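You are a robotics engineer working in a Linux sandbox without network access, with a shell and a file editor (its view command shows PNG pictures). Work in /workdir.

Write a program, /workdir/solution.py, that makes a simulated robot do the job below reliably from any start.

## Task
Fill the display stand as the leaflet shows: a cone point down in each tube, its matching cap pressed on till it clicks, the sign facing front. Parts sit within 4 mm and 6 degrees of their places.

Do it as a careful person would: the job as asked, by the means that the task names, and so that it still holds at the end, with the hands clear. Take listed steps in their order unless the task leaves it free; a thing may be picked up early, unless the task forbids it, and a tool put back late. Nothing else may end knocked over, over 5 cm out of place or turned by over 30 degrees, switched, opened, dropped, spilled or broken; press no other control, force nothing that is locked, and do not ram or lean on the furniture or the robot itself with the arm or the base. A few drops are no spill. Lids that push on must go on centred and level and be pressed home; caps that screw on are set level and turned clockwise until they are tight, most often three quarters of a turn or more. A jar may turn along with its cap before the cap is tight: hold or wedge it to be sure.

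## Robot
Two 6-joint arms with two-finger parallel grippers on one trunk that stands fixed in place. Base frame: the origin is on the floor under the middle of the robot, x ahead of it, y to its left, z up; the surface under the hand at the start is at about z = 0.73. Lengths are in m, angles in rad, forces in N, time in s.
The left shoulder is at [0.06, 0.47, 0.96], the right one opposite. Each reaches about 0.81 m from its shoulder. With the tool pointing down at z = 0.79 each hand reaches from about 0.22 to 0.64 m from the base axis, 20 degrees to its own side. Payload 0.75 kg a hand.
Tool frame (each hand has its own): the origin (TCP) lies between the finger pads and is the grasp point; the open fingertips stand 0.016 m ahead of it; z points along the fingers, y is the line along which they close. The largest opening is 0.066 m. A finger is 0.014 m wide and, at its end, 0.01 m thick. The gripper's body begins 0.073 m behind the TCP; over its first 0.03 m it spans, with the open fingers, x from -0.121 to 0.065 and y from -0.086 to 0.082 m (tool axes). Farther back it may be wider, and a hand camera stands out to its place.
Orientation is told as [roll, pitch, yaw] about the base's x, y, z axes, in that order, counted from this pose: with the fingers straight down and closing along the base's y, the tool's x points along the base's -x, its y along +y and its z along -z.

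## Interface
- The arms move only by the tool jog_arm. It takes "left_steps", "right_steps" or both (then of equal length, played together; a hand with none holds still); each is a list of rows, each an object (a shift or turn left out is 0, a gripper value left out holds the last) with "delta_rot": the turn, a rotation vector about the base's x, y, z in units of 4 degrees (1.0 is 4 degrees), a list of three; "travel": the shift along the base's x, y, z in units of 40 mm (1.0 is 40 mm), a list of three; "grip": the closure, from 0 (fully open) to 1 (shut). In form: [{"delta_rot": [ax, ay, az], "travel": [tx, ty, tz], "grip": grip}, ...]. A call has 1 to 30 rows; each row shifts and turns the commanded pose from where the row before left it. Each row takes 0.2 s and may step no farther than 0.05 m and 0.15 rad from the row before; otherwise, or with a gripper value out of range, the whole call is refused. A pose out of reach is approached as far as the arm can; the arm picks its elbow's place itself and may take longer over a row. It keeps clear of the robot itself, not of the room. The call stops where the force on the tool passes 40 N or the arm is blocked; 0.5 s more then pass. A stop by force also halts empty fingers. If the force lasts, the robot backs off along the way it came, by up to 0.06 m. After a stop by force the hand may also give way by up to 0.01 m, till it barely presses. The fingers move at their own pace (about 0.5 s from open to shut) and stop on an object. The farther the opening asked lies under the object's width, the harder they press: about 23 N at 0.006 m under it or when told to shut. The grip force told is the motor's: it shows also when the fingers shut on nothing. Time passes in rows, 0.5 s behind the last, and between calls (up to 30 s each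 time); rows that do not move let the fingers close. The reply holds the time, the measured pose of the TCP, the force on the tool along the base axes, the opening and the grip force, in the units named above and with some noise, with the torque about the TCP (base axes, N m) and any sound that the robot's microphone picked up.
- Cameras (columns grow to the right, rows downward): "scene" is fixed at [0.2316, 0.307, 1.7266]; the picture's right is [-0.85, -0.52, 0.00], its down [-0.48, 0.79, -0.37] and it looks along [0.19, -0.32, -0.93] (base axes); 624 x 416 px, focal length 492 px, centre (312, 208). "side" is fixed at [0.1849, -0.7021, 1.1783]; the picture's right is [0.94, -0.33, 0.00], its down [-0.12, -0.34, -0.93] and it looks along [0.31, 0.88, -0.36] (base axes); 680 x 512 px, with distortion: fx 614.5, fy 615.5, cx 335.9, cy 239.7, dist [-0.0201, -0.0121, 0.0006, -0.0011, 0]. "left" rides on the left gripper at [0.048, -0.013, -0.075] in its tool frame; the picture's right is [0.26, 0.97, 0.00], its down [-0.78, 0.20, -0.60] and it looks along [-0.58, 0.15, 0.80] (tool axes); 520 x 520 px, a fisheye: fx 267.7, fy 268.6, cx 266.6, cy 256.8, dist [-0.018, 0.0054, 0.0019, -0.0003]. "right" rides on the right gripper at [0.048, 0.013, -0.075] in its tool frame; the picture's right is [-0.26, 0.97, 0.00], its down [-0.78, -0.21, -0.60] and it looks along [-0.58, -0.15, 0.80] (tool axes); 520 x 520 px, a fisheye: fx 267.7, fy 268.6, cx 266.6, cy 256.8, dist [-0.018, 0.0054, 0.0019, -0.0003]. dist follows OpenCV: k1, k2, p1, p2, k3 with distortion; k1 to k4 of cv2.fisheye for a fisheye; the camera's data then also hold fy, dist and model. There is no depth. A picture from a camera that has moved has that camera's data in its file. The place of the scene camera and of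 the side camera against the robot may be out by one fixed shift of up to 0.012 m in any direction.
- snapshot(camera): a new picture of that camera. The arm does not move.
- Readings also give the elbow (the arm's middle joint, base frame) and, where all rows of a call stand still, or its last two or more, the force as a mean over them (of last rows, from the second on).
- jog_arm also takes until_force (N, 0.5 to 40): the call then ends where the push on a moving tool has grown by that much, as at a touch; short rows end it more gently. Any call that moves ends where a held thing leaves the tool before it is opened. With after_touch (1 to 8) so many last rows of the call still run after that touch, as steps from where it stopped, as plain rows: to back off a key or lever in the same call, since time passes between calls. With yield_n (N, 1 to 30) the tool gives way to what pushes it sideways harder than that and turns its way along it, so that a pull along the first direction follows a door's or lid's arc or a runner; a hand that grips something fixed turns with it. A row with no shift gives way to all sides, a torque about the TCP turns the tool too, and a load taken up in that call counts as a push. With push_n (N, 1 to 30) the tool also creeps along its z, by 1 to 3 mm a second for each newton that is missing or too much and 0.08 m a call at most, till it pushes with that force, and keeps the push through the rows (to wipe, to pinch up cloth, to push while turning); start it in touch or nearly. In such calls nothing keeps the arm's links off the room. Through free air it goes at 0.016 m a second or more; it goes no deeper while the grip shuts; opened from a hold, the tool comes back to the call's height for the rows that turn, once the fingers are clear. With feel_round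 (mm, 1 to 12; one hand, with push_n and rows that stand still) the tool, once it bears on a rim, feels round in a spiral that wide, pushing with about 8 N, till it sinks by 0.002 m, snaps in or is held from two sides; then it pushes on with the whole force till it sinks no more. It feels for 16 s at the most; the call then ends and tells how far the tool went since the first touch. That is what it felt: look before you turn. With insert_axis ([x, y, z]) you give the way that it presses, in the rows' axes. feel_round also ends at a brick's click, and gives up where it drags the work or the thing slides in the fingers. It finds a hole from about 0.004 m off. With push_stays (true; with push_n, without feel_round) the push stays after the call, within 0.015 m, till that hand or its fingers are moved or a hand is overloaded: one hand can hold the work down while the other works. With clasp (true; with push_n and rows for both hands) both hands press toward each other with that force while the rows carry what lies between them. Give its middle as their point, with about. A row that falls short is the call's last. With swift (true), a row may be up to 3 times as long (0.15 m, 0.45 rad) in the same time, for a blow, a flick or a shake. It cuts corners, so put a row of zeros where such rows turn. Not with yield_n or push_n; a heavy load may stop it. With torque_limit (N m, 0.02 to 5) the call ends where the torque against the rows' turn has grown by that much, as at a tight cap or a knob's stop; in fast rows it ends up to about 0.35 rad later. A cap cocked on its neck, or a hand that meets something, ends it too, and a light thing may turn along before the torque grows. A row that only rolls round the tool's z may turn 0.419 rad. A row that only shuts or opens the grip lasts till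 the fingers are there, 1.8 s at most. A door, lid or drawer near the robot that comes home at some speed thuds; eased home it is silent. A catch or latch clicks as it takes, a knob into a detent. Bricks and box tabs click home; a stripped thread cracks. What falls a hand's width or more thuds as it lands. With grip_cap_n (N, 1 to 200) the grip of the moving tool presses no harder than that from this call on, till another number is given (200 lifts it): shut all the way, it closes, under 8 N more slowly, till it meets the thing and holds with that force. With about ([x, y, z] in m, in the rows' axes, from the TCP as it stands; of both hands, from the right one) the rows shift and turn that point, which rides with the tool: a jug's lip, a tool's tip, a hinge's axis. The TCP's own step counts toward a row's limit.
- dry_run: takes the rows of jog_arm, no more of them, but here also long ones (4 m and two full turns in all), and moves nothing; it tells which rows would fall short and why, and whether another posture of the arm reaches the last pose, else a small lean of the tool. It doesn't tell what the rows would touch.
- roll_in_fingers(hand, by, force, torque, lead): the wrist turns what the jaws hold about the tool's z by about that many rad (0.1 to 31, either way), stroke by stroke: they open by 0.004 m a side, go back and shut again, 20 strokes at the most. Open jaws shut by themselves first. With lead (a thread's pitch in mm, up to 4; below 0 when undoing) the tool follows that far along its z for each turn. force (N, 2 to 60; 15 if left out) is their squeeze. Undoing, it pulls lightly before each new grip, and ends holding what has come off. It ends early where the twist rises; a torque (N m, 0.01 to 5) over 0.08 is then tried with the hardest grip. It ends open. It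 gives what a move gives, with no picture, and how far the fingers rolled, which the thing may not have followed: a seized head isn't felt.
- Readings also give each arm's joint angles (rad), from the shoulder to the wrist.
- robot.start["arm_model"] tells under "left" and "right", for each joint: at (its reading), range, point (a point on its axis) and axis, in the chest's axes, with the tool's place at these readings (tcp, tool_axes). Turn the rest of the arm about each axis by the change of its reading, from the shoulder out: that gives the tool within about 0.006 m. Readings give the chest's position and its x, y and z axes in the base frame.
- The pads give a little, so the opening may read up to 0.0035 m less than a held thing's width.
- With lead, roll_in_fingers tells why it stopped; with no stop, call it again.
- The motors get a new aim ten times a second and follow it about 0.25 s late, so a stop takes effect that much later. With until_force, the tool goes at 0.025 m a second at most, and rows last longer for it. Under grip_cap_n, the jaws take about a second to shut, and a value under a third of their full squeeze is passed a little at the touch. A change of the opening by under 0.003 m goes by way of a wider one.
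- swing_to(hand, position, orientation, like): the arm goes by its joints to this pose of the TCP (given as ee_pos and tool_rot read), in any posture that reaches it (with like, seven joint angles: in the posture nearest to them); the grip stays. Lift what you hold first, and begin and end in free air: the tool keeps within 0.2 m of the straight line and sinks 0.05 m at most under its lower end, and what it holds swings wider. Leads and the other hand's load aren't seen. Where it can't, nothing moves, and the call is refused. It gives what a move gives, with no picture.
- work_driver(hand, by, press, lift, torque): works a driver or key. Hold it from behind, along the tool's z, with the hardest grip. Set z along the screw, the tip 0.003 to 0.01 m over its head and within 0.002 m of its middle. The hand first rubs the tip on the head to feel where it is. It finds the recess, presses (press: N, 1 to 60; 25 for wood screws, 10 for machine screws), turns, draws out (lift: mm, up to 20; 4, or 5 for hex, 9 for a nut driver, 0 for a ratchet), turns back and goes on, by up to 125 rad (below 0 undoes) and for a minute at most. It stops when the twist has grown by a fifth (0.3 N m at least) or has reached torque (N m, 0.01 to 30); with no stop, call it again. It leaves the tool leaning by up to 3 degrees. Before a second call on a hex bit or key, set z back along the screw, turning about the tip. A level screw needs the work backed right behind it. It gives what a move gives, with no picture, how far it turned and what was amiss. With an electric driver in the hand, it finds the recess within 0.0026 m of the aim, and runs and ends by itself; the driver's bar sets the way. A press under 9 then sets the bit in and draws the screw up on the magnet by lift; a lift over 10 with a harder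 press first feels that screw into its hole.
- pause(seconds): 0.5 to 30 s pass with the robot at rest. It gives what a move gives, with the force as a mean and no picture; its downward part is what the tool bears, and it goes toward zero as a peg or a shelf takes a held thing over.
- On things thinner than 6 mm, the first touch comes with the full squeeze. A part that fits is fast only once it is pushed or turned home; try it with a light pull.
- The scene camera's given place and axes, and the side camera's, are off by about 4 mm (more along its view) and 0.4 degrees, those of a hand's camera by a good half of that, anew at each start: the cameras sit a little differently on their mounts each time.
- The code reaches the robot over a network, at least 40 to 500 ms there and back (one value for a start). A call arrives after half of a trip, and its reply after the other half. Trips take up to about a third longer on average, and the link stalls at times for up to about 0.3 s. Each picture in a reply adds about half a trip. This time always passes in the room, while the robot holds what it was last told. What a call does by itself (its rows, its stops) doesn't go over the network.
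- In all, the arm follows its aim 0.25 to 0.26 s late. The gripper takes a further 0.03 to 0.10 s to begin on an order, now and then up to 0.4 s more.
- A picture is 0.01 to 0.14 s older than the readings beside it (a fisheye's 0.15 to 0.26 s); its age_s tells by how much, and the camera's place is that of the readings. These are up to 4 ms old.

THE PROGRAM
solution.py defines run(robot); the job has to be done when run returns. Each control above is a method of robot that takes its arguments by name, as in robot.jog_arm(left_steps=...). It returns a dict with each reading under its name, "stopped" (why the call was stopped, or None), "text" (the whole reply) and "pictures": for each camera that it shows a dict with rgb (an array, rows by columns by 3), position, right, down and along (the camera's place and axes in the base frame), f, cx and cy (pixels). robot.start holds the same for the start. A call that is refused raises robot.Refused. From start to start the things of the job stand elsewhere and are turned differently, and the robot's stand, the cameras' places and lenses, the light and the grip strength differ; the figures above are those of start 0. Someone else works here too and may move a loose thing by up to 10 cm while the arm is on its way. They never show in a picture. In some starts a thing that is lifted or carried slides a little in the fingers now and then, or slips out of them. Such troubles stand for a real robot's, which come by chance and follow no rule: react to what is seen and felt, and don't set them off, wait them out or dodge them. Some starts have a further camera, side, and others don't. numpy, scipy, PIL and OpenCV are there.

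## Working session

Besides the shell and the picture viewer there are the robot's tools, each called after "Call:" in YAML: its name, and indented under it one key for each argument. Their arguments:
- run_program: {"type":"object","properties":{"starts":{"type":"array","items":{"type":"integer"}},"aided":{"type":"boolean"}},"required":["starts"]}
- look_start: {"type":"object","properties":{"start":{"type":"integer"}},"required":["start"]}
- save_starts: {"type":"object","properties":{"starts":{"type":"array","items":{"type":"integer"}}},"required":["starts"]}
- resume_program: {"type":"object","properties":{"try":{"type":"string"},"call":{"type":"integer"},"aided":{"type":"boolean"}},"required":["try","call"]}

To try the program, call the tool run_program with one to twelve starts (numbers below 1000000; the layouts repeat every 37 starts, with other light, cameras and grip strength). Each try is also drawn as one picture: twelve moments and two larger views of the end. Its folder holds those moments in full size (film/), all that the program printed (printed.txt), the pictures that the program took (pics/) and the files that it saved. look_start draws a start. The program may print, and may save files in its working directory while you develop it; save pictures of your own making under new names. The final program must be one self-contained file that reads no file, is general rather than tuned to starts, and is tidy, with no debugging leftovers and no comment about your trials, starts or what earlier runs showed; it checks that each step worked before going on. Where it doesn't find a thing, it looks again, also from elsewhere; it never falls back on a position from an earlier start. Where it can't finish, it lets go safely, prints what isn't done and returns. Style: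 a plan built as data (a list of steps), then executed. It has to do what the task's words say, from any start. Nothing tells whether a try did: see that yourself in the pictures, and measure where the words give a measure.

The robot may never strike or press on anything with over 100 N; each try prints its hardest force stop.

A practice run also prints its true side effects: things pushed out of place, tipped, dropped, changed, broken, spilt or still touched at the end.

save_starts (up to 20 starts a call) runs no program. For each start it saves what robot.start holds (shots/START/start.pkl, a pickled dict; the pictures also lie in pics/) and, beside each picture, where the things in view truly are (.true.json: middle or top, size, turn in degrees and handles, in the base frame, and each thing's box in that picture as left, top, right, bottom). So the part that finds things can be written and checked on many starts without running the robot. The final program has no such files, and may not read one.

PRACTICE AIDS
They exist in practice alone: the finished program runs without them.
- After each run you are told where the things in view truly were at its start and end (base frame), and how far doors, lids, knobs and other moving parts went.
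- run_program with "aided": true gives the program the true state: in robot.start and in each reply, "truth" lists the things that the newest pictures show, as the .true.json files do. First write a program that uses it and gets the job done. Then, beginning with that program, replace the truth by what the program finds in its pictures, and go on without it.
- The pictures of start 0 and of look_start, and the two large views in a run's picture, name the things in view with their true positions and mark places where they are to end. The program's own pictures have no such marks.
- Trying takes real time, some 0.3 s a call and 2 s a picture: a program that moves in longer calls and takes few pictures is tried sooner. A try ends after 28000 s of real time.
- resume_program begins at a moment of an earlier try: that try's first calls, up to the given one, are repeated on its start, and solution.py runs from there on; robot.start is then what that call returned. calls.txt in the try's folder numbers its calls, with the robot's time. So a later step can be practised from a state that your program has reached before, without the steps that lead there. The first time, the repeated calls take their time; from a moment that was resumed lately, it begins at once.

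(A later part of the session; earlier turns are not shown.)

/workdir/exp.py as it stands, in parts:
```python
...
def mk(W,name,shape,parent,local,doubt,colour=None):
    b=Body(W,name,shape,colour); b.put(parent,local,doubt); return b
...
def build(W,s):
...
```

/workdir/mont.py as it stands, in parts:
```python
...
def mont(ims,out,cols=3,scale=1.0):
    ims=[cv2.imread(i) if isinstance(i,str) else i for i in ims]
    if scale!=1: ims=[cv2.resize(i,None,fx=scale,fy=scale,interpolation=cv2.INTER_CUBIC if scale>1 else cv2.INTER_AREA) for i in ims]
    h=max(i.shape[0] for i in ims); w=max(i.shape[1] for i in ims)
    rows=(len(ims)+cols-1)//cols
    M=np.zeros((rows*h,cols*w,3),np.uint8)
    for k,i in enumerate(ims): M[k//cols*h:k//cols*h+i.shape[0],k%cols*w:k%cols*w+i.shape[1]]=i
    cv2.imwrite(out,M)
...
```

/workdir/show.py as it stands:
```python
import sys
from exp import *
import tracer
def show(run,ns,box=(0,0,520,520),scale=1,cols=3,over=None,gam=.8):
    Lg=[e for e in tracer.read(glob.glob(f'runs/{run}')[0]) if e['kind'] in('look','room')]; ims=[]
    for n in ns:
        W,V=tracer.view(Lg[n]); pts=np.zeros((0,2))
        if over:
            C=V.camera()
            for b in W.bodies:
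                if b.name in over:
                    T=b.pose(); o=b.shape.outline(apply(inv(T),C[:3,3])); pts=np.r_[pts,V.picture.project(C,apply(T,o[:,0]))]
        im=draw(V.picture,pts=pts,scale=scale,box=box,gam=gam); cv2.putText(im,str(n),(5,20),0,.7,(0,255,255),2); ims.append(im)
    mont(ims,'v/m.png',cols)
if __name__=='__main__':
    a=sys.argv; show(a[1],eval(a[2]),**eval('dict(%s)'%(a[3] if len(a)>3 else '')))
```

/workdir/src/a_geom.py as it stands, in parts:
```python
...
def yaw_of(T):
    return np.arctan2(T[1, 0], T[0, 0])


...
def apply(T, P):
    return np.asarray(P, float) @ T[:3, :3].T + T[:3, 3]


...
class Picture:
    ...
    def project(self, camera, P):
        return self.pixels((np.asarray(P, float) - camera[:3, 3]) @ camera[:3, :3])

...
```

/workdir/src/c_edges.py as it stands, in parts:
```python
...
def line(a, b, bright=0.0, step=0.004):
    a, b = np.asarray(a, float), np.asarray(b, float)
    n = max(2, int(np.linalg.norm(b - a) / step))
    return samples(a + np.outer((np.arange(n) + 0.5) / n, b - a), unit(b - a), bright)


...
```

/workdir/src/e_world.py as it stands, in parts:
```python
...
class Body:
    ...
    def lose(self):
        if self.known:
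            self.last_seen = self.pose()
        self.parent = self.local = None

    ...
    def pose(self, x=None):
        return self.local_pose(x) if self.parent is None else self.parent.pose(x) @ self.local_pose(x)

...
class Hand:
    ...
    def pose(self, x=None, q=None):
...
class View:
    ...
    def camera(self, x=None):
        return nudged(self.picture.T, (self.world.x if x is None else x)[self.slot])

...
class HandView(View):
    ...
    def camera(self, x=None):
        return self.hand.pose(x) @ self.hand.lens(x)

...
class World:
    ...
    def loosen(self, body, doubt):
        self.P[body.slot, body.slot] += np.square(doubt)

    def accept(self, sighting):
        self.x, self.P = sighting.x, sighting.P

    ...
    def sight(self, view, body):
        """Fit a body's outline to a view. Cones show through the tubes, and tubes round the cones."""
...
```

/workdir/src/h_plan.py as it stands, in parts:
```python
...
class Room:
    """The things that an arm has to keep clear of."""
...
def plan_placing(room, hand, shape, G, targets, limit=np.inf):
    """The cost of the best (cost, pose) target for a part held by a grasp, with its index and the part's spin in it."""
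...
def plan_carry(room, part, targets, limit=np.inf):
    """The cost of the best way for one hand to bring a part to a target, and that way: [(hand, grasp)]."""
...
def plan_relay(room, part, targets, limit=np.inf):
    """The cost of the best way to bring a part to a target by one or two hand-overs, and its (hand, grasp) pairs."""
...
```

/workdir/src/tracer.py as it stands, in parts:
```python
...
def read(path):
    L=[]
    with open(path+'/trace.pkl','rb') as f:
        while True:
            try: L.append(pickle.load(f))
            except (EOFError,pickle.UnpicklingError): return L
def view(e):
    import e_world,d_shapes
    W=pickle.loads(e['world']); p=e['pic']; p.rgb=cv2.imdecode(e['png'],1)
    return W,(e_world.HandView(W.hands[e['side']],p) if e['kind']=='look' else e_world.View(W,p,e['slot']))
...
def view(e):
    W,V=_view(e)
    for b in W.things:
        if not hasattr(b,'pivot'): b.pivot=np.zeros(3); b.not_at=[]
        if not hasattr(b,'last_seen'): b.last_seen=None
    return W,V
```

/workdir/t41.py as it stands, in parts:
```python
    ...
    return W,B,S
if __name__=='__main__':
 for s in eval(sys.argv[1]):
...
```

Call:
run_program:
  starts: [2,10,24,21]

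```text
start 2: the program ran to its end; ended at 259 s after 113 calls; force stops 0; side effects: display sign is still touched; picture: runs/016_start2/film.png
truly, at the start (base frame, m): display stand middle [0.544, 0.002, 0.758], turned -89.0 degrees; clear tube middle [0.552, 0.284, 0.795], turned -86.0 degrees; brown cone middle [0.618, -0.122, 0.792], turned -88.0 degrees; clear tube middle [0.555, 0.239, 0.795], turned -86.0 degrees; white cone middle [0.528, -0.126, 0.792], turned -88.0 degrees; clear tube middle [0.559, 0.193, 0.795], turned -86.0 degrees; pink cone middle [0.573, -0.124, 0.792], turned -88.0 degrees; clear tube middle [0.598, 0.288, 0.795], turned -86.0 degrees; brown cone middle [0.62, -0.16, 0.792], turned -88.0 degrees; clear tube middle [0.601, 0.242, 0.795], turned -86.0 degrees; white cone middle [0.53, -0.164, 0.792], turned -88.0 degrees; clear tube middle [0.605, 0.196, 0.795], turned -86.0 degrees; pink cone middle [0.575, -0.162, 0.792], turned -88.0 degrees; sign middle [0.435, -0.271, 0.757], turned -60.0 degrees; brown cap middle [0.377, 0.056, 0.738], turned -24.0 degrees; white cap middle [0.486, 0.317, 0.738], turned -67.0 degrees
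truly, at the end (base frame, m): display stand middle [0.545, 0.002, 0.758], turned -90.0 degrees; clear tube middle [0.552, 0.284, 0.795], turned -86.0 degrees; brown cone middle [0.618, -0.122, 0.792], turned -88.0 degrees; clear tube middle [0.555, 0.239, 0.795], turned -86.0 degrees; white cone middle [0.528, -0.126, 0.792], turned -88.0 degrees; clear tube middle [0.559, 0.193, 0.795], turned -86.0 degrees; pink cone middle [0.573, -0.124, 0.792], turned -88.0 degrees; clear tube middle [0.598, 0.288, 0.795], turned -86.0 degrees; brown cone middle [0.62, -0.16, 0.792], turned -88.0 degrees; clear tube middle [0.601, 0.242, 0.795], turned -86.0 degrees; white cone middle [0.53, -0.164, 0.792], turned -88.0 degrees; clear tube middle [0.605, 0.196, 0.795], turned -86.0 degrees; pink cone middle [0.575, -0.162, 0.792], turned -88.0 degrees; sign middle [0.267, -0.47, 0.997], turned 180.0 degrees; brown cap middle [0.377, 0.056, 0.738], turned -24.0 degrees; white cap middle [0.486, 0.317, 0.738], turned -67.0 degrees
0 [  1.2   1.8   0.3 149.8   3.5   1.6]
8 [  0.2   1.4   1.2 152.8  -7.2  -4.5]
14 [  0.5   1.    0.4 141.3  -6.2  -2.3]
22 the sign catches on the rim

start 10: the program ran to its end; ended at 209 s after 80 calls; force stops 0; side effects: display sign is still touched; picture: runs/016_start10/film.png
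truly, at the start (base frame, m): display stand middle [0.365, 0.074, 0.758], turned -3.0 degrees; clear tube middle [0.5, 0.149, 0.795], turned -94.0 degrees; brown cone middle [0.421, -0.072, 0.792], turned -78.0 degrees; clear tube middle [0.497, 0.103, 0.795], turned -94.0 degrees; white cone middle [0.333, -0.09, 0.792], turned -78.0 degrees; clear tube middle [0.494, 0.057, 0.795], turned -94.0 degrees; pink cone middle [0.377, -0.081, 0.792], turned -78.0 degrees; clear tube middle [0.546, 0.146, 0.795], turned -94.0 degrees; brown cone middle [0.429, -0.109, 0.792], turned -78.0 degrees; clear tube middle [0.543, 0.1, 0.795], turned -94.0 degrees; white cone middle [0.341, -0.128, 0.792], turned -78.0 degrees; clear tube middle [0.54, 0.054, 0.795], turned -94.0 degrees; pink cone middle [0.385, -0.118, 0.792], turned -78.0 degrees; sign middle [0.503, -0.299, 0.757], turned -75.0 degrees; brown cap middle [0.236, 0.057, 0.738], turned -88.0 degrees; white cap middle [0.415, 0.257, 0.738], turned -78.0 degrees
truly, at the end (base frame, m): display stand middle [0.365, 0.079, 0.758], turned -4.0 degrees; clear tube middle [0.5, 0.149, 0.795], turned -94.0 degrees; brown cone middle [0.421, -0.072, 0.792], turned -78.0 degrees; clear tube middle [0.497, 0.103, 0.795], turned -94.0 degrees; white cone middle [0.333, -0.09, 0.792], turned -78.0 degrees; clear tube middle [0.494, 0.057, 0.795], turned -94.0 degrees; pink cone middle [0.377, -0.081, 0.792], turned -78.0 degrees; clear tube middle [0.546, 0.146, 0.795], turned -94.0 degrees; brown cone middle [0.429, -0.109, 0.792], turned -78.0 degrees; clear tube middle [0.543, 0.1, 0.795], turned -94.0 degrees; white cone middle [0.341, -0.128, 0.792], turned -78.0 degrees; clear tube middle [0.54, 0.054, 0.795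], turned -94.0 degrees; pink cone middle [0.385, -0.118, 0.792], turned -78.0 degrees; sign middle [0.281, 0.47, 0.991], turned 0.0 degrees; brown cap middle [0.236, 0.057, 0.738], turned -88.0 degrees; white cap middle [0.415, 0.257, 0.738], turned -78.0 degrees
0 [ 0.3  1.1  0.6 97.9 -3.4 -2. ]
8 [  0.7   1.2   0.4 143.3  -2.   -3.2]
14 the stand is not where it was
22 no part can be brought to its place

start 24: the program ran to its end; ended at 170 s after 66 calls; force stops 0; side effects: none; picture: runs/016_start24/film.png
truly, at the start (base frame, m): display stand middle [0.392, -0.016, 0.758], turned -115.0 degrees; clear tube middle [0.563, 0.161, 0.795], turned -110.0 degrees; brown cone middle [0.429, -0.156, 0.792], turned -87.0 degrees; clear tube middle [0.547, 0.118, 0.795], turned -110.0 degrees; white cone middle [0.339, -0.161, 0.792], turned -87.0 degrees; clear tube middle [0.531, 0.075, 0.795], turned -110.0 degrees; pink cone middle [0.384, -0.158, 0.792], turned -87.0 degrees; clear tube middle [0.606, 0.145, 0.795], turned -110.0 degrees; brown cone middle [0.43, -0.194, 0.792], turned -87.0 degrees; clear tube middle [0.59, 0.102, 0.795], turned -110.0 degrees; white cone middle [0.34, -0.199, 0.792], turned -87.0 degrees; clear tube middle [0.574, 0.059, 0.795], turned -110.0 degrees; pink cone middle [0.385, -0.196, 0.792], turned -87.0 degrees; sign middle [0.575, -0.186, 0.757], turned -86.0 degrees; brown cap middle [0.32, 0.206, 0.738], turned -84.0 degrees; white cap middle [0.338, 0.15, 0.738], turned -118.0 degrees
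truly, at the end (base frame, m): display stand middle [0.392, -0.016, 0.758], turned -115.0 degrees; clear tube middle [0.563, 0.161, 0.795], turned -110.0 degrees; brown cone middle [0.429, -0.156, 0.792], turned -87.0 degrees; clear tube middle [0.547, 0.118, 0.795], turned -110.0 degrees; white cone middle [0.339, -0.161, 0.792], turned -87.0 degrees; clear tube middle [0.531, 0.075, 0.795], turned -110.0 degrees; pink cone middle [0.384, -0.158, 0.792], turned -87.0 degrees; clear tube middle [0.606, 0.145, 0.795], turned -110.0 degrees; brown cone middle [0.43, -0.194, 0.792], turned -87.0 degrees; clear tube middle [0.59, 0.102, 0.795], turned -110.0 degrees; white cone middle [0.34, -0.199, 0.792], turned -87.0 degrees; clear tube middle [0.574, 0.059, 0.795], turned -110.0 degrees; pink cone middle [0.385, -0.196, 0.792], turned -87.0 degrees; sign middle [0.345, 0.006, 0.757], turned -115.0 degrees; brown cap middle [0.32, 0.206, 0.738], turned -84.0 degrees; white cap middle [0.338, 0.15, 0.738], turned -118.0 degrees
0 [  1.1   1.    1.8 127.4   1.9   4.6]
8 [-1.000e-01  5.000e-01  1.200e+00 -1.118e+02  5.500e+00 -6.000e-01]
14 no part can be brought to its place
22 no part can be brought to its place

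start 21: the program ran to its end; ended at 122 s after 46 calls; force stops 0; side effects: display sign is still touched; picture: runs/016_start21/film.png
truly, at the start (base frame, m): display stand middle [0.504, 0.029, 0.758], turned 89.0 degrees; clear tube middle [0.564, 0.294, 0.795], turned -104.0 degrees; brown cone middle [0.411, -0.151, 0.792], turned -111.0 degrees; clear tube middle [0.553, 0.249, 0.795], turned -104.0 degrees; white cone middle [0.327, -0.119, 0.792], turned -111.0 degrees; clear tube middle [0.542, 0.205, 0.795], turned -104.0 degrees; pink cone middle [0.369, -0.135, 0.792], turned -111.0 degrees; clear tube middle [0.609, 0.283, 0.795], turned -104.0 degrees; brown cone middle [0.397, -0.187, 0.792], turned -111.0 degrees; clear tube middle [0.598, 0.238, 0.795], turned -104.0 degrees; white cone middle [0.313, -0.154, 0.792], turned -111.0 degrees; clear tube middle [0.587, 0.194, 0.795], turned -104.0 degrees; pink cone middle [0.355, -0.17, 0.792], turned -111.0 degrees; sign middle [0.523, -0.241, 0.757], turned -108.0 degrees; brown cap middle [0.327, 0.173, 0.738], turned -128.0 degrees; white cap middle [0.467, 0.229, 0.738], turned -98.0 degrees
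truly, at the end (base frame, m): display stand middle [0.504, 0.029, 0.758], turned 89.0 degrees; clear tube middle [0.564, 0.294, 0.795], turned -104.0 degrees; brown cone middle [0.411, -0.151, 0.792], turned -111.0 degrees; clear tube middle [0.553, 0.249, 0.795], turned -104.0 degrees; white cone middle [0.327, -0.119, 0.792], turned -111.0 degrees; clear tube middle [0.542, 0.205, 0.795], turned -104.0 degrees; pink cone middle [0.369, -0.135, 0.792], turned -111.0 degrees; clear tube middle [0.609, 0.283, 0.795], turned -104.0 degrees; brown cone middle [0.397, -0.187, 0.792], turned -111.0 degrees; clear tube middle [0.598, 0.238, 0.795], turned -104.0 degrees; white cone middle [0.313, -0.154, 0.792], turned -111.0 degrees; clear tube middle [0.587, 0.194, 0.795], turned -104.0 degrees; pink cone middle [0.355, -0.17, 0.792], turned -111.0 degrees; sign middle [0.285, 0.463, 0.996], turned -1.0 degrees; brown cap middle [0.327, 0.173, 0.738], turned -128.0 degrees; white cap middle [0.467, 0.229, 0.738], turned -98.0 degrees
0 the sign has slid in the fingers
8 no part can be brought to its place
14 no part can be brought to its place
22 no part can be brought to its place
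```

```bash
cd /workdir && for s in 2 21; do echo "#### $s"; sed -n '/== lean 0/,$p' runs/016_start$s/log.txt | cut -c1-150 | head -110; done
```

```text
#### 2
== lean 0 (t54)
fetch sign cost 3.09 right tilt 35 at [ 0.  0. 36.] (t54)
   move l t62 miss -0.8 0.8 0.2 w66.0
   move r t70 miss -1.3 1.4 -0.7 w20.3
  look 7 right
    sign holder 1.00/52 s1.3 x -0.4 8.2 0.0 -0.0 -0.0 10.0
    cone rack 0.79/96 s3.9 x 0.0 4.5 -0.0 0.0 0.0 49.0
    sign 0.74/70 s0.8 x -0.0 -0.2 0.0 6.6 0.5 -0.0
   move r t73 miss 2.0 1.4 1.3 w20.3
  look 8 right
    sign holder 0.97/68 s1.9 x -1.0 9.1 0.0 0.0 0.0 14.3
    cone rack 0.38/80 s3.4 x 0.5 4.5 -0.0 0.0 0.0 49.7
    sign 0.90/98 s1.5 x 0.2 -0.1 -0.3 10.3 7.1 -0.0
   move r t76 miss 1.8 0.4 1.7 w20.3
   move r t77 miss 0.2 0.1 -1.2 w20.3
   jaws 1.8 F 22.5
   move r t82 miss -2.6 0.2 -5.3 w1.8
   move r t83 miss -0.2 0.1 -2.2 w1.8
   move r t87 miss 1.7 0.2 2.1 w1.8
  look 9 right
    stand 0.99/201 s1.6 x 2.9 8.0 0.0 0.0 -0.0 23.4
    cone rack 0.00/0 s0.0 x 0.2 4.0 -0.0 0.0 0.0 48.3
    sign holder 0.00/0 s0.0 x -1.1 9.2 0.0 0.0 0.0 14.9
    sign 0.98/59 s0.7 x -0.4 -0.1 -0.5 0.7 -3.5 -0.0
   move r t90 miss -0.9 1.0 3.0 w1.8
  look 10 right
    stand 0.87/167 s1.5 x 3.0 7.8 0.0 0.0 0.0 23.2
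    cone rack 0.00/0 s0.0 x 0.3 3.8 -0.0 0.0 0.0 48.0
    sign holder 0.00/0 s0.0 x -1.1 9.0 0.0 0.0 0.0 14.0
    sign 0.98/59 s0.6 x -0.5 0.0 -0.7 -1.1 -6.9 0.0
   move r t94 miss -0.1 0.4 1.6 T w1.8
sign entered [-0.1  0.5  0.6] mouth 9.0 inside -1.0 (t94)
  look 11 right
    stand 0.84/105 s1.1 x 3.1 7.8 0.0 0.0 0.0 23.0
    cone rack 0.00/0 s0.0 x 0.4 3.8 -0.0 0.0 0.0 48.0
    sign holder 0.00/0 s0.0 x -1.0 9.0 0.0 0.0 0.0 14.1
    sign 0.83/35 s0.3 x -0.6 0.0 -0.9 -1.4 -8.6 0.0
seen [ 0.6  0.5 -0.   0.6 -2.2  4.5] (t94)
   move r t97 miss 0.6 1.4 7.7 T w1.8
  look 12 right
    stand 0.81/106 s1.8 x 3.0 7.9 0.0 0.0 0.0 23.0
    cone rack 0.00/0 s0.0 x 0.3 3.8 -0.0 0.0 0.0 48.1
    sign holder 0.00/0 s0.0 x -1.0 9.0 0.0 0.0 0.0 14.2
    sign 0.74/35 s0.8 x -0.6 0.1 -0.9 -2.4 -8.7 -0.0
bottom [ 1.5  1.7 -0.6  7.3 -4.5  1.8] (t97)
   move r t102 miss -0.4 -0.3 -1.4 T w1.8
   jaws 8.1 F 0.1
   move r t105 miss -0.7 -0.5 -5.2 w8.1
  look 13 right
    stand 0.87/190 s1.6 x 2.6 8.4 0.0 0.0 -0.0 16.3
    cone rack 0.00/0 s0.0 x 0.2 4.0 -0.0 0.0 0.0 48.2
    sign holder 0.00/0 s0.0 x -1.0 9.2 0.0 0.0 0.0 14.4
    sign 0.98/85 s2.6 x 2.4 1.5 2.9 150.2 7.6 1.7
   move r t108 miss -0.4 -0.5 -4.1 w8.1
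   move r t111 miss -1.4 0.5 -0.8 w65.6
  look 14 right
    stand 0.90/357 s1.1 x 2.7 8.5 0.0 0.0 0.0 16.2
    cone rack 0.84/76 s2.1 x 0.0 4.1 -0.0 0.0 0.0 48.5
    sign holder 0.00/0 s0.0 x -1.0 9.3 0.0 0.0 0.0 14.3
    sign 0.88/95 s2.3 x 1.2 1.8 0.3 149.8 3.5 1.6
== lean 8 (t111)
fetch sign cost 2.47 left tilt 20 at [-38.   0.  36.] (t111)
   move r t118 miss -2.0 -0.7 1.4 w65.6
   move l t124 miss -1.7 -2.8 -2.5 w20.2
  look 15 left
    stand 0.89/343 s2.4 x 3.5 9.0 0.0 0.0 -0.0 14.0
    tube rack 0.00/0 s0.0 x 2.4 4.4 -0.0 0.0 -0.0 -8.7
    sign 0.98/103 s2.3 x 1.2 2.1 -0.0 151.4 0.2 -1.3
   move l t127 miss 0.3 -0.7 2.0 w20.2
  look 16 left
    stand 0.82/240 s1.5 x 3.1 8.6 0.0 0.0 -0.0 14.5
    tube rack 0.00/0 s0.0 x 1.9 4.0 -0.0 0.0 -0.0 -8.4
    sign 0.89/96 s1.1 x 1.3 2.1 -0.0 153.6 -0.4 -1.2
   move l t130 miss 0.5 0.6 0.2 w20.2
   jaws 2.3 F 22.1
   move l t135 miss -0.5 2.6 -6.3 w1.8
   move l t136 miss -0.1 0.8 -0.9 w1.8
   move l t138 miss 0.5 -0.8 -0.1 w1.8
  look 17 left
    stand 0.95/351 s1.6 x 3.1 8.9 0.0 0.0 -0.0 14.3
    tube rack 0.00/0 s0.0 x 2.0 4.0 -0.0 0.0 -0.0 -8.4
    sign 1.00/27 s0.6 x -0.3 0.1 -0.0 -0.9 5.3 -0.0
   move l t141 miss 1.3 -1.0 3.7 w1.8
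  look 18 left
    stand 0.83/202 s1.6 x 2.8 8.5 0.0 0.0 -0.0 15.1
    cone rack 0.00/0 s0.0 x -0.3 4.1 -0.0 0.0 0.0 48.4
    tube rack 0.00/0 s0.0 x 1.7 3.6 -0.0 0.0 -0.0 -8.0
    sign 0.89/27 s0.4 x -0.4 0.2 0.0 -3.5 5.4 -0.0
   move l t145 miss 1.1 0.4 1.3 T w1.8
sign entered [1.3 0.5 0.3] mouth 6.0 inside -1.0 (t145)
  look 19 left
    stand 0.75/149 s1.5 x 2.7 8.2 0.0 0.0 -0.0 14.5
    cone rack 0.00/0 s0.0 x -0.4 4.0 -0.0 0.0 0.0 48.6
    tube rack 0.00/0 s0.0 x 1.5 3.4 -0.0 0.0 -0.0 -7.7
    sign 1.00/15 s0.3 x -0.4 0.2 0.0 -3.7 5.4 -0.0
seen [   1.4    0.     3.5    5.  -139.7    2.1] (t145)
   jaws 8.2 F 0.0
   move l t150 miss 0.1 0.5 -3.2 w8.2
  look 20 left
    stand 0.80/232 s1.5 x 2.7 8.1 0.0 0.0 -0.0 12.2
    tube rack 0.00/0 s0.0 x 1.5 3.3 -0.0 0.0 -0.0 -7.6
    sign 0.92/38 s2.0 x -0.8 1.0 1.6 149.2 2.9 -6.1
   move l t153 miss 0.5 1.1 -2.6 w8.2
   move l t158 miss 0.3 1.5 1.5 w66.1
  look 21 left
    stand 0.96/341 s0.3 x 2.6 8.1 0.0 0.0 -0.0 11.8
    sign 0.98/87 s0.9 x 0.2 1.4 1.2 152.8 -7.2 -4.5
== lean 14 (t158)
fetch sign cost 1.81 right tilt 20 at [38.  0. 36.] (t158)
   move l t165 miss 1.6 0.2 1.7 w66.1
#### 21
== lean 0 (t51)
fetch sign cost 5.02 right tilt 25 at [-38.   0.  36.] > left tilt 30 at [38.  0. 36.] (t51)
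   move l t59 miss -1.0 -1.0 0.1 w66.0
   move r t66 miss -1.3 -0.1 -2.9 w19.9
  look 7 right
    sign holder 1.00/70 s2.0 x 4.0 4.0 0.0 -0.0 -0.0 47.1
    sign 0.67/94 s0.8 x 0.0 -0.0 -0.1 7.5 0.0 -0.0
   move r t68 miss 2.6 1.9 1.0 w19.9
  look 8 right
    sign holder 1.00/60 s0.4 x 4.0 3.9 0.0 0.0 -0.0 45.9
    cone rack 0.65/121 s2.7 x 10.5 1.0 -0.0 -0.0 -0.0 -17.3
    sign 0.91/88 s0.6 x -0.0 0.0 -0.3 8.1 1.5 -0.0
   move r t71 miss 2.9 1.5 1.7 w19.9
   move r t72 miss 1.6 0.3 0.7 w19.9
   move r t73 miss 1.5 -0.2 0.7 w19.9
   move r t74 miss 1.5 -0.1 0.9 w19.9
   jaws 1.8 F 32.4
   move r t78 miss -1.7 -1.0 -2.1 w1.8
  look 9 right
    sign holder 1.00/35 s0.8 x 4.1 3.8 0.0 0.0 -0.0 44.7
    sign 0.70/79 s1.0 x 0.6 -0.1 0.3 -0.9 3.0 -0.0
   move r t83 miss -1.5 -0.8 0.2 w1.8
  look 10 right
    sign 0.72/79 s0.4 x 0.7 -0.1 0.4 -1.1 6.2 -0.0
   move l t88 miss 1.5 1.3 -1.3 w19.8
  look 11 left
    sign 0.83/93 s1.6 x 0.6 -0.1 0.4 -1.8 5.4 -0.0
   move l t92 miss 0.2 -0.0 -1.4 w19.8
  look 12 left
    sign 0.81/90 s1.7 x 0.6 -0.1 0.5 -1.1 5.1 -0.0
   move l t97 miss 0.8 0.5 -0.9 w19.8
   jaws 1.8 F 33.0
   jaws 19.6 F 0.1
   move r t102 miss 0.1 -1.8 -0.7 w19.6
   move r t106 miss 0.4 -1.6 2.5 w19.6
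   move l t109 miss -0.6 0.0 -0.3 w1.8
  look 13 left
    stand 0.99/308 s3.0 x 10.8 1.1 -0.0 -0.0 0.0 -6.5
    tube rack 0.00/0 s0.0 x 13.4 1.6 0.0 0.0 0.0 25.9
    sign 0.97/30 s1.0 x -0.3 -0.1 5.5 -1.6 -0.4 -0.0
TROUBLE the sign has slid in the fingers (t109)
   jaws 29.9 F 0.1
== lean 8 (t112)
TROUBLE no part can be brought to its place (t112)
   jaws 29.9 F 0.0
== lean 14 (t114)
TROUBLE no part can be brought to its place (t114)
   jaws 29.9 F 0.0
== lean 22 (t115)
TROUBLE no part can be brought to its place (t115)
   jaws 29.9 F 0.0
   move l t122 miss -0.5 -0.6 1.0 w1.8
```

```bash
cd /workdir && python show.py '016_start2' "[11,12,13,14,15,16]" "cols=3,box=(130,40,390,300),scale=2,over=['sign']"; sed -n '/== lean 0/,$p' runs/016_start24/log.txt | grep -v rack | grep -v holder| cut -c1-150 | head -110
```

```text
== lean 0 (t56)
fetch sign cost 1.44 right tilt 15 at [38.  0. 36.] (t56)
   move l t63 miss -0.9 -0.6 -0.6 w66.2
   move r t68 miss 0.5 -0.1 -0.4 w20.2
  look 7 right
    sign 0.90/99 s0.6 x 0.1 0.1 -0.2 0.2 -0.9 0.0
   move r t71 miss 0.8 0.3 1.4 w20.2
  look 8 right
    sign 0.94/98 s1.2 x 0.2 0.1 -0.5 -0.5 -0.7 0.0
   move r t74 miss -0.6 -0.4 -0.3 w20.2
   jaws 1.8 F 26.4
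   move r t79 miss -1.2 -0.2 -5.0 w1.8
   move r t81 miss -0.0 -0.1 -1.1 w1.8
   move r t85 miss 1.7 0.7 1.1 w1.8
  look 9 right
    stand 0.98/316 s0.9 x -5.8 -0.9 0.0 0.0 -0.0 2.4
    sign 0.89/27 s0.2 x 0.1 0.0 0.0 -0.7 4.7 0.0
   move r t88 miss -0.7 0.3 1.8 w1.8
  look 10 right
    stand 0.95/161 s1.6 x -5.8 -0.7 0.0 -0.0 -0.0 3.3
    sign 0.92/26 s0.1 x 0.1 0.0 0.0 -0.8 5.1 0.0
   move r t92 miss 0.5 -1.0 1.5 T w1.8
sign entered [ 0.4 -1.   0.5] mouth 9.0 inside -1.0 (t92)
  look 11 right
    stand 0.91/145 s0.9 x -5.9 -0.7 0.0 -0.0 -0.0 3.3
    sign 1.00/12 s0.0 x 0.1 0.0 0.1 -0.8 5.4 0.0
seen [ 0.2 -1.2  0.3 -0.4 -0.4  1.4] (t92)
   move r t95 miss 1.8 1.0 7.8 T w1.8
  look 12 right
    stand 0.90/148 s1.0 x -5.9 -0.7 0.0 -0.0 -0.0 3.3
    sign 1.00/12 s0.1 x 0.1 0.0 0.1 -0.7 5.3 0.0
bottom [ 1.5  1.2  0.   7.7 -4.6 -0.2] (t95)
   move r t97 miss 0.8 0.3 -0.2 T w1.8
   jaws 7.9 F 0.1
   move r t100 miss -1.2 0.8 -0.0 w7.9
  look 13 right
    stand 0.92/203 s1.3 x -6.3 0.0 0.0 -0.0 -0.0 6.4
    sign 0.82/68 s1.6 x 0.8 0.6 0.6 112.8 0.1 7.5
   move r t103 miss -0.1 -2.0 -1.2 w7.9
   move r t106 miss -0.4 1.3 -0.2 w65.8
  look 14 right
    stand 0.96/324 s1.2 x -6.4 -0.0 0.0 -0.0 -0.0 5.4
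    sign 0.85/98 s2.0 x 1.1 1.0 1.8 127.4 1.9 4.6
== lean 8 (t106)
fetch sign cost 1.66 left tilt 0 at [-38.   0.  36.] (t106)
   move r t113 miss 0.7 0.6 1.4 w65.8
   move l t119 miss 2.1 1.4 -2.1 w19.5
  look 15 left
    stand 0.92/263 s1.1 x -6.4 0.8 0.0 -0.0 -0.0 3.7
    sign 0.81/48 s1.6 x 1.0 1.0 1.3 129.6 -0.7 6.1
   move l t121 miss 0.4 0.3 -0.7 w19.5
  look 16 left
    stand 0.94/207 s1.4 x -6.6 1.3 0.0 0.0 -0.0 2.6
    sign 0.95/97 s3.7 x 0.7 1.3 0.5 142.4 1.2 4.7
   move l t125 miss 0.2 0.0 -0.5 w19.5
   move l t126 miss 0.6 -0.4 -0.5 w19.5
   jaws 1.7 F 25.8
   move l t131 miss -2.2 -0.3 -1.5 w1.7
   move l t132 miss 0.7 -1.1 0.6 w1.7
  look 17 left
    stand 0.97/229 s0.8 x -6.9 1.4 0.0 0.0 -0.0 1.3
    sign 0.95/22 s0.3 x 0.1 0.0 0.1 -1.3 -7.7 -0.0
   move l t136 miss -0.1 0.4 -0.4 w1.7
  look 18 left
    stand 0.94/160 s1.0 x -6.8 1.7 0.0 0.0 -0.0 1.9
    sign 0.86/22 s0.5 x 0.1 -0.0 0.1 -1.7 -7.4 0.0
   move l t139 miss 0.2 -1.3 1.5 T w1.7
sign entered [ 0.4 -1.4  0.6] mouth 6.0 inside -1.0 (t139)
  look 19 left
    stand 0.86/157 s1.2 x -6.7 1.8 0.0 0.0 -0.0 2.4
    sign 1.00/12 s0.3 x 0.1 -0.1 0.2 -1.3 -7.1 0.0
seen [   0.4   -0.9    3.4  -60.8 -128.2    0.2] (t139)
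   jaws 8.0 F 0.1
   move l t144 miss -0.4 0.3 -0.1 w8.0
  look 20 left
    stand 0.93/187 s0.5 x -6.7 1.7 0.0 0.0 -0.0 1.3
    sign 0.56/85 s1.3 x -0.0 0.5 1.2 -112.1 5.5 -0.5
   move l t147 miss 0.2 -0.1 -1.6 w8.0
   move l t152 miss 0.6 0.9 1.0 w65.4
  look 21 left
    stand 0.99/311 s1.0 x -6.3 1.6 0.0 -0.0 -0.0 0.9
    sign 0.37/87 s1.4 x -0.6 0.2 1.7 -115.7 18.4 0.1
== lean 14 (t152)
TROUBLE no part can be brought to its place (t152)
   jaws 65.4 F 0.0
   jaws 65.8 F 0.0
== lean 22 (t159)
TROUBLE no part can be brought to its place (t159)
   jaws 65.4 F 0.1
   jaws 65.8 F 0.1
   move l t170 miss -0.1 -0.5 0.4 w65.4
```

View /workdir/v/m.png

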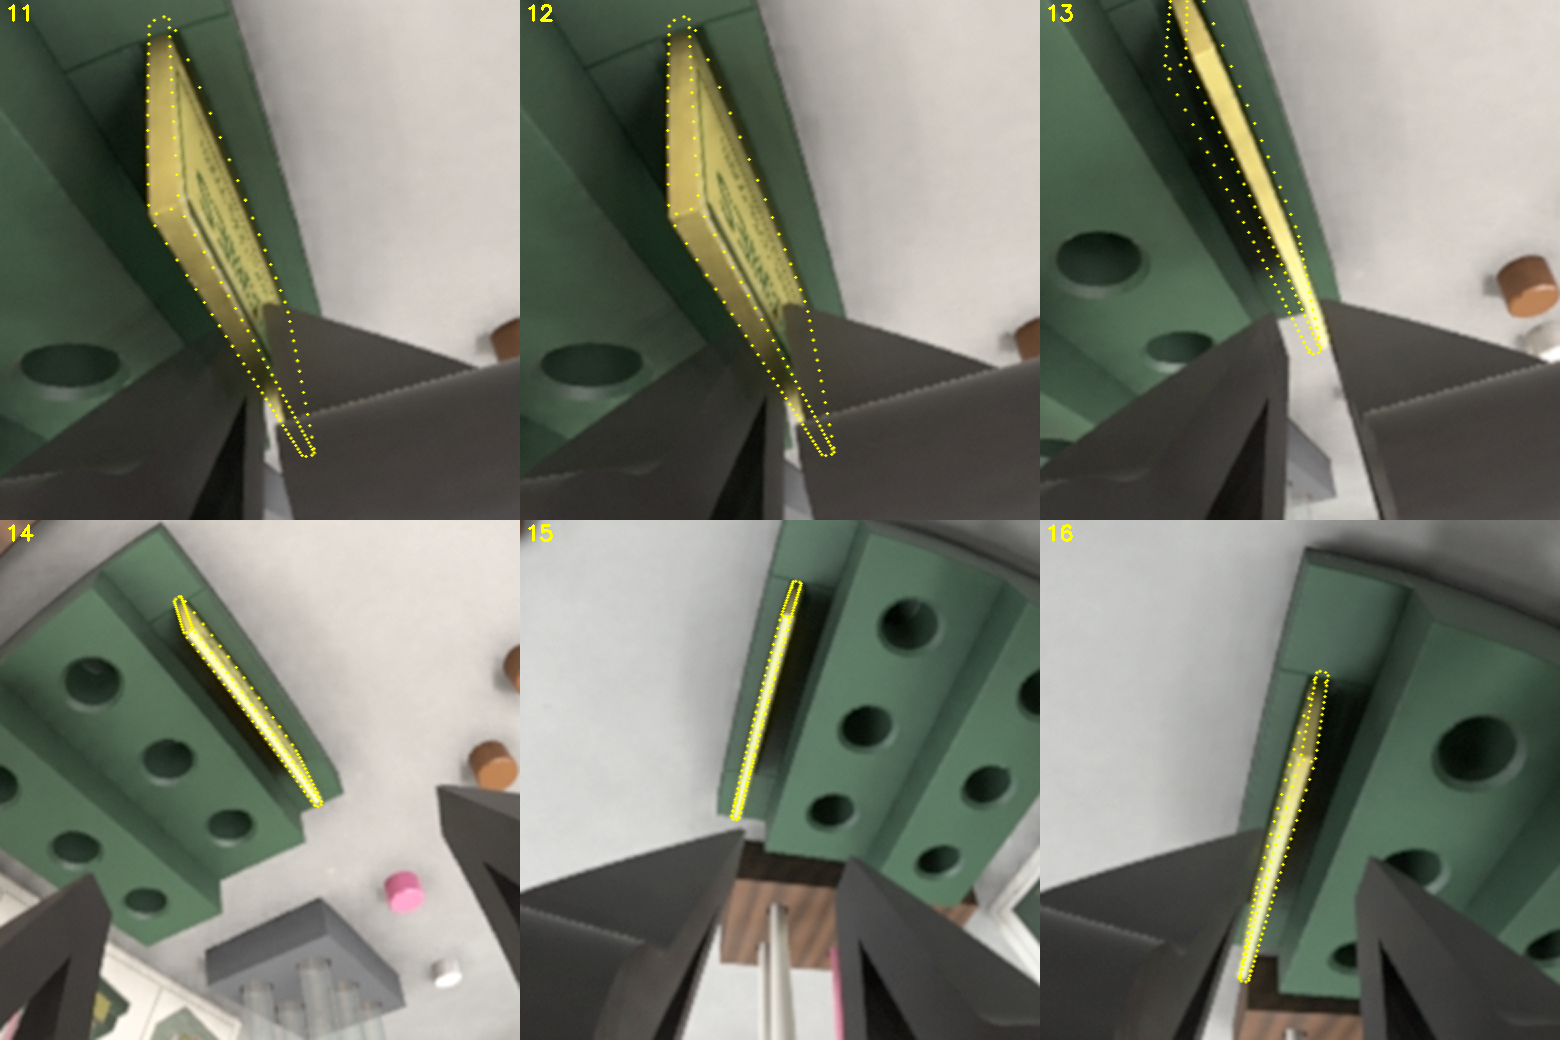

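```bash
cd /workdir && cat > t44.py <<'E'
from exp import *
import tracer
ims=[]
for run,ns in eval(sys.argv[1]):
  Lg=[e for e in tracer.read(glob.glob(f'runs/{run}')[0]) if e['kind'] in('look','room')]
  for n in ns:
    W,V=tracer.view(Lg[n]); S=W.things[0]; W.loosen(S,[.001,.001,0,0,0,.01]); W.accept(W.sight(V,S)); W.accept(W.sight(V,S))
    z=float(sys.argv[2]); k=12
    xs=np.arange(*eval(sys.argv[3]),1/k)/1000; ys=np.arange(-64,-32,1/k)/1000
    P=np.stack(np.meshgrid(xs,ys[::-1]),-1); P=np.dstack([P,np.full(P.shape[:2],z)])
    im=cv2.remap(V.picture.rgb,V.picture.project(V.camera(),apply(S.pose(),P)).astype(np.float32),None,cv2.INTER_CUBIC)
    im=np.clip(255*(im/max(np.percentile(im[...,1][60:-60],80),1)*.75)**.7,0,255).astype(np.uint8)[...,::-1].copy()
    for y in range(-62,-32,2):
        r=int((-32-y)*k); cv2.line(im,(0,r),(14 if y%10 else 30,r),(0,255,255),1); cv2.line(im,(im.shape[1]//2,r),(im.shape[1]//2+6,r),(0,255,255),1)
        if y%4==0: cv2.putText(im,str(y),(16,r+4),0,.4,(0,0,255),1)
    eye=apply(inv(S.pose()),V.camera()[:3,3])*1000
    cv2.putText(im,'%s %d eye %s'%(run[-4:],n,eye.round()),(50,15),0,.5,(255,255,0),1); ims.append(im)
mont(ims,'v/m.png',3)
E
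python t44.py "[('016_start2',[1,2,3,4,5,6]),('016_start24',[2,3,5,6,9,10])]" 0.014 "(-62,-20)"
```

```text
(no output)
```

View /workdir/v/m.png

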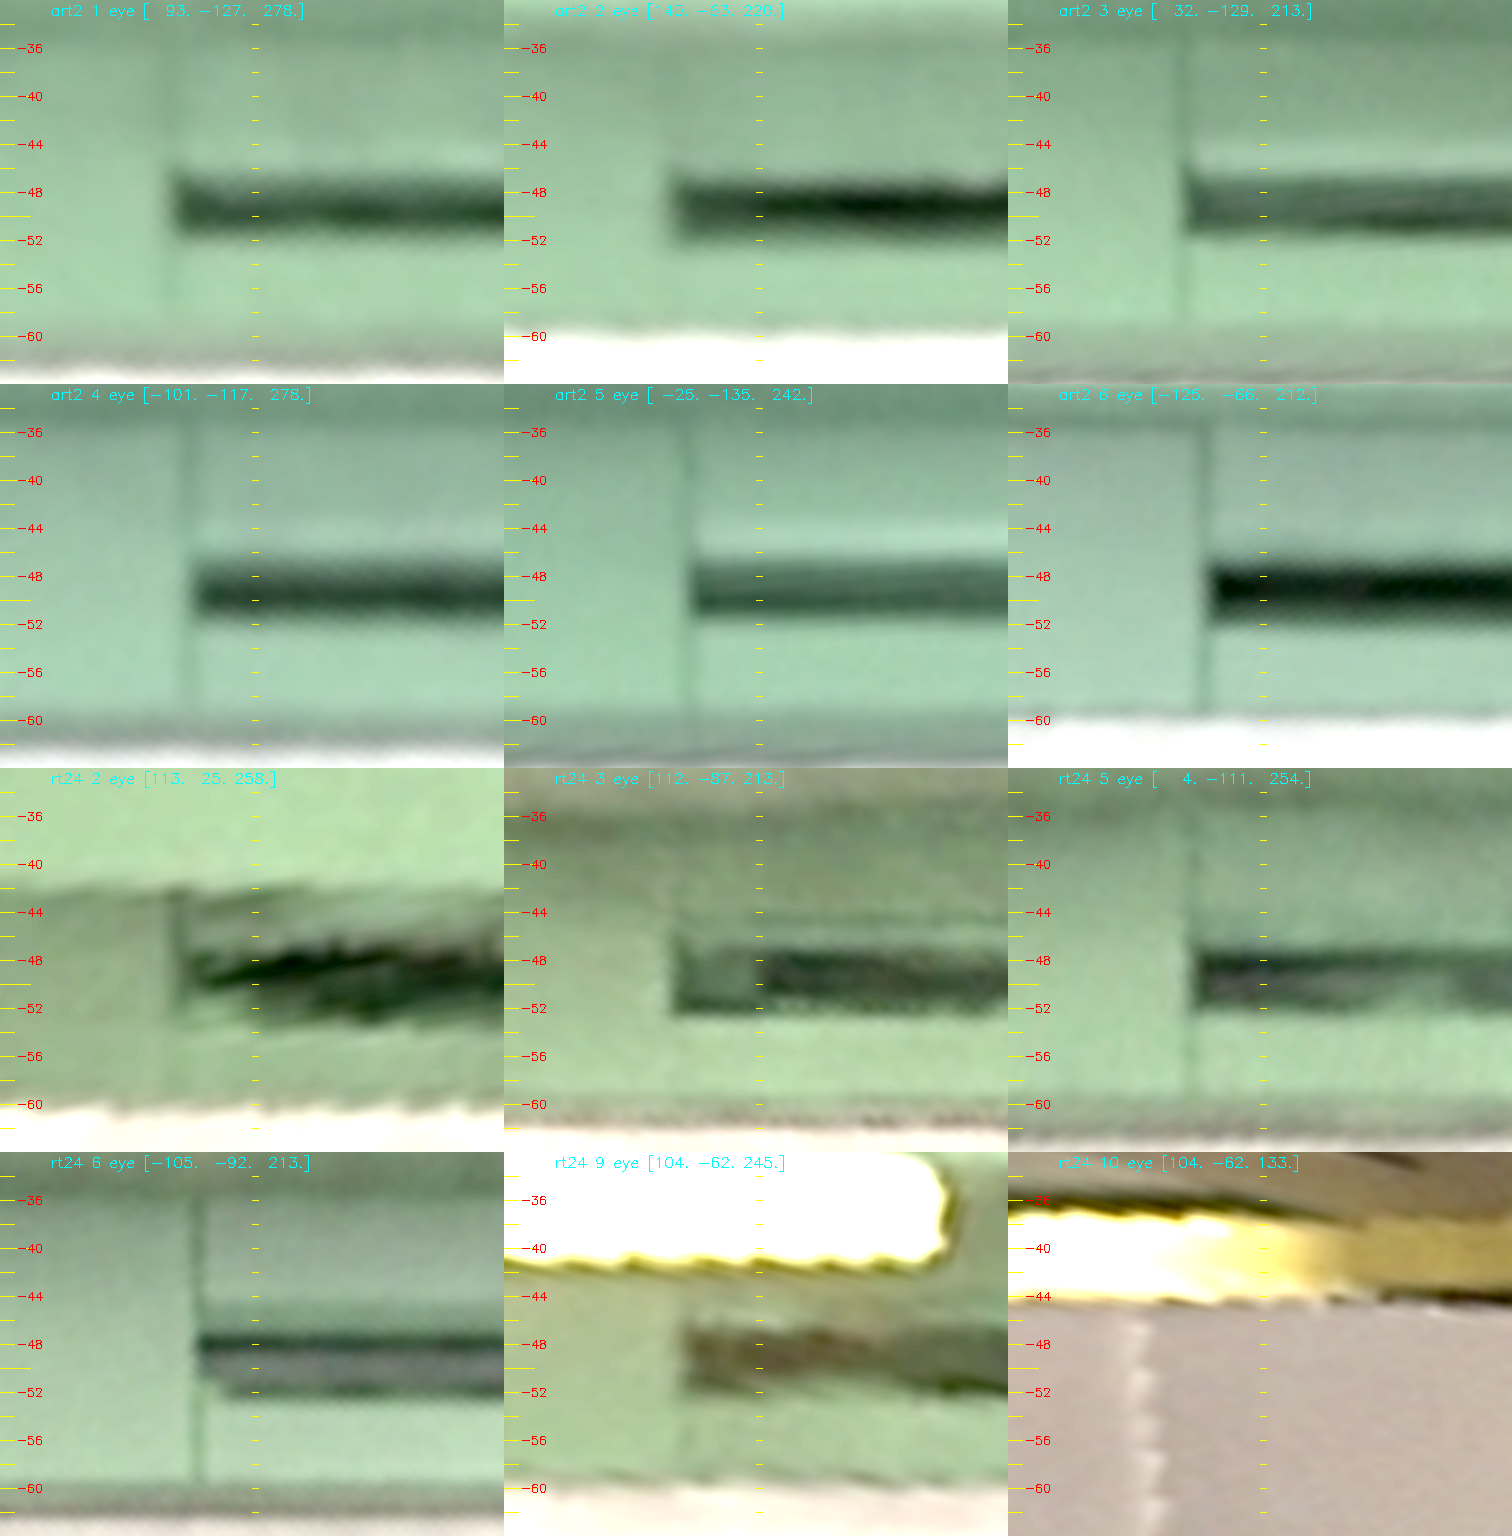

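```bash
cd /workdir && grep -h "entered\|== lean\|seen" runs/016_start2/log.txt runs/016_start10/log.txt; cat > t40.py <<'E'
from exp import *
import builtins; builtins.trace=lambda *a,**k:None
def desc(route): return ' > '.join('%s t%d x%d s%d'%(h.side[0],round(np.degrees(np.arctan2(G[0,2]*G[1,1],-G[2,2]))),round(1000*apply(G,PINCH)[0]),G[1,1]) for h,G in route) if route else 'X'
LE=((0,0),(.2,6),(.5,12),(1,18),(2,24))
def sim(s):
    W=World(); B=build(W,s); S=B['stand']; t0=time.time()
    for k,t in enumerate(B['tubes']):
        t.put(S,pose(None,STAND.seats[k]),np.zeros(6)); mk(W,'cap',CAP,t,pose(None,[0,0,.108]),np.zeros(6))
    for b in B['cones']+B['caps']: b.lose()
    sign=B['sign']; room=Room(W,(sign,)); tg=[(c,S.pose()@pose(rot([np.radians(l),0,0]),[0,-.049,.045+l*.0001])@pose(None,[0,0,-.036])) for c,l in LE]
    L=lambda r: LE[plan_placing(room,r[-1][0],SIGN,r[-1][1],tg)[1]][1] if r else ''
    c,r=plan_carry(room,sign,tg); o='%2d %4d direct %.1f %s L%s'%(s,np.degrees(yaw_of(S.pose())),c,desc(r),L(r))
    if c>3.5:
        c,r=plan_relay(room,sign,tg); o+=' | relay %.1f %s L%s'%(c,desc(r),L(r))
    return o+' %.0fs'%(time.time()-t0)
if __name__=='__main__':
    from multiprocessing import Pool
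    for o in Pool(2).imap(sim,eval(sys.argv[1])): print(o)
E
time python t40.py "range(37)"
```

```text
== lean 0 (t54)
sign entered [-0.1  0.5  0.6] mouth 9.0 inside -1.0 (t94)
seen [ 0.6  0.5 -0.   0.6 -2.2  4.5] (t94)
== lean 8 (t111)
sign entered [1.3 0.5 0.3] mouth 6.0 inside -1.0 (t145)
seen [   1.4    0.     3.5    5.  -139.7    2.1] (t145)
== lean 14 (t158)
sign entered [0.4 0.3 1.2] mouth 5.0 inside -1.0 (t193)
seen [ 1.100e+00  1.000e-01  4.900e+00  2.100e+00 -2.485e+02 -1.200e+00] (t193)
== lean 22 (t203)
sign entered [0.  0.6 2. ] mouth 4.0 inside -1.0 (t228)
sign entered [1.6 4.2 6.1] mouth 4.0 inside -1.0 (t234)
sign entered [2.8 1.6 4.5] mouth 4.0 inside -1.0 (t239)
sign entered [0.7 1.1 1.6] mouth 4.0 inside -1.0 (t244)
sign entered [2.9 3.  5.8] mouth 4.0 inside -1.0 (t250)
== lean 0 (t58)
sign entered [-0.8  0.5  1. ] mouth 9.0 inside -1.0 (t94)
seen [-1.   0.7  0.6  1.9  3.2  4.9] (t94)
== lean 8 (t113)
sign entered [-0.6  0.5 -1.5] mouth 6.0 inside -1.0 (t152)
seen [  0.4   1.1   1.7 140.6 -12.4  -2.1] (t152)
== lean 14 (t163)
sign entered [ 0.1 -0.7  2.3] mouth 5.0 inside -1.0 (t190)
== lean 22 (t198)
 0 -172 direct inf X L | relay 5.2 r t55 x0 s-1 > l t0 x-38 s-1 L18 8s
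 1  172 direct inf X L | relay 5.4 r t55 x38 s-1 > l t0 x-38 s-1 L18 8s
 2  -89 direct 2.8 r t25 x38 s-1 L18 3s
 3  -57 direct 2.7 r t25 x38 s-1 L18 3s
 4  -71 direct 2.2 r t5 x0 s-1 L18 2s
 5 -171 direct inf X L | relay 5.7 r t55 x0 s-1 > l t0 x-38 s-1 L18 9s
 6  -87 direct 2.2 r t25 x38 s-1 L18 2s
 7  -80 direct 2.3 r t0 x38 s-1 L18 3s
 8  -20 direct 2.7 r t0 x38 s1 L18 3s
 9 -122 direct 2.5 r t0 x38 s-1 L18 3s
10   -3 direct 2.5 r t5 x0 s1 L18 3s
11  -89 direct 4.6 r t55 x38 s-1 L0 | relay 5.8 r t0 x38 s1 > l t55 x-38 s1 L0 9s
12  -84 direct 2.6 r t25 x38 s-1 L18 2s
13 -178 direct inf X L | relay inf X L 5s
14   50 direct inf X L | relay 6.0 r t0 x-38 s-1 > l t55 x38 s-1 > r t40 x-38 s1 L12 6s
15  163 direct inf X L | relay 4.9 r t60 x38 s-1 > l t5 x0 s-1 L18 9s
16  -29 direct 2.4 r t5 x0 s-1 L18 3s
17   13 direct 2.9 r t0 x-38 s1 L18 3s
18  -10 direct 4.6 r t5 x0 s1 L18 | relay 8.3 r t15 x0 s1 > l t70 x-38 s1 > r t0 x38 s1 L18 11s
19   23 direct 3.7 r t5 x-38 s1 L24 | relay 5.8 r t0 x0 s-1 > l t55 x38 s-1 > r t20 x-38 s1 L18 9s
20   42 direct inf X L | relay 6.1 r t10 x0 s-1 > l t65 x38 s0 > r t25 x-38 s1 L18 6s
21   89 direct inf X L | relay 4.5 r t0 x0 s-1 > l t55 x38 s-1 L0 5s
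22  102 direct 2.8 r t25 x-38 s1 L18 3s
23  -87 direct 3.1 r t0 x38 s-1 L24 2s
24 -115 direct 2.8 r t25 x38 s-1 L18 1s
25  -94 direct 2.7 r t20 x38 s-1 L18 2s
26 -119 direct 2.7 r t25 x38 s-1 L18 2s
27 -136 direct 2.6 r t40 x38 s-1 L12 1s
28 -123 direct 2.5 r t25 x38 s-1 L18 2s
29  -95 direct 2.7 r t0 x38 s-1 L24 1s
30 -119 direct 2.5 r t20 x38 s-1 L18 2s
31   69 direct 3.0 r t40 x-38 s1 L12 2s
32   92 direct 3.2 r t50 x-38 s1 L6 2s
33  -69 direct 2.4 r t5 x0 s-1 L18 3s
34 -119 direct 3.0 r t20 x38 s-1 L18 1s
35   -4 direct 2.7 r t5 x0 s1 L18 2s
36   35 direct inf X L | relay 6.1 r t10 x0 s-1 > l t65 x38 s0 > r t25 x-38 s1 L18 7s
real	1m18.535s
user	2m28.304s
sys	0m0.681s
```

```bash
cd /workdir && python show.py '016_start21' "[8,9,10,11,12,13]" "cols=3,box=(130,20,390,280),scale=2,over=['sign']"
```

```text
(no output)
```

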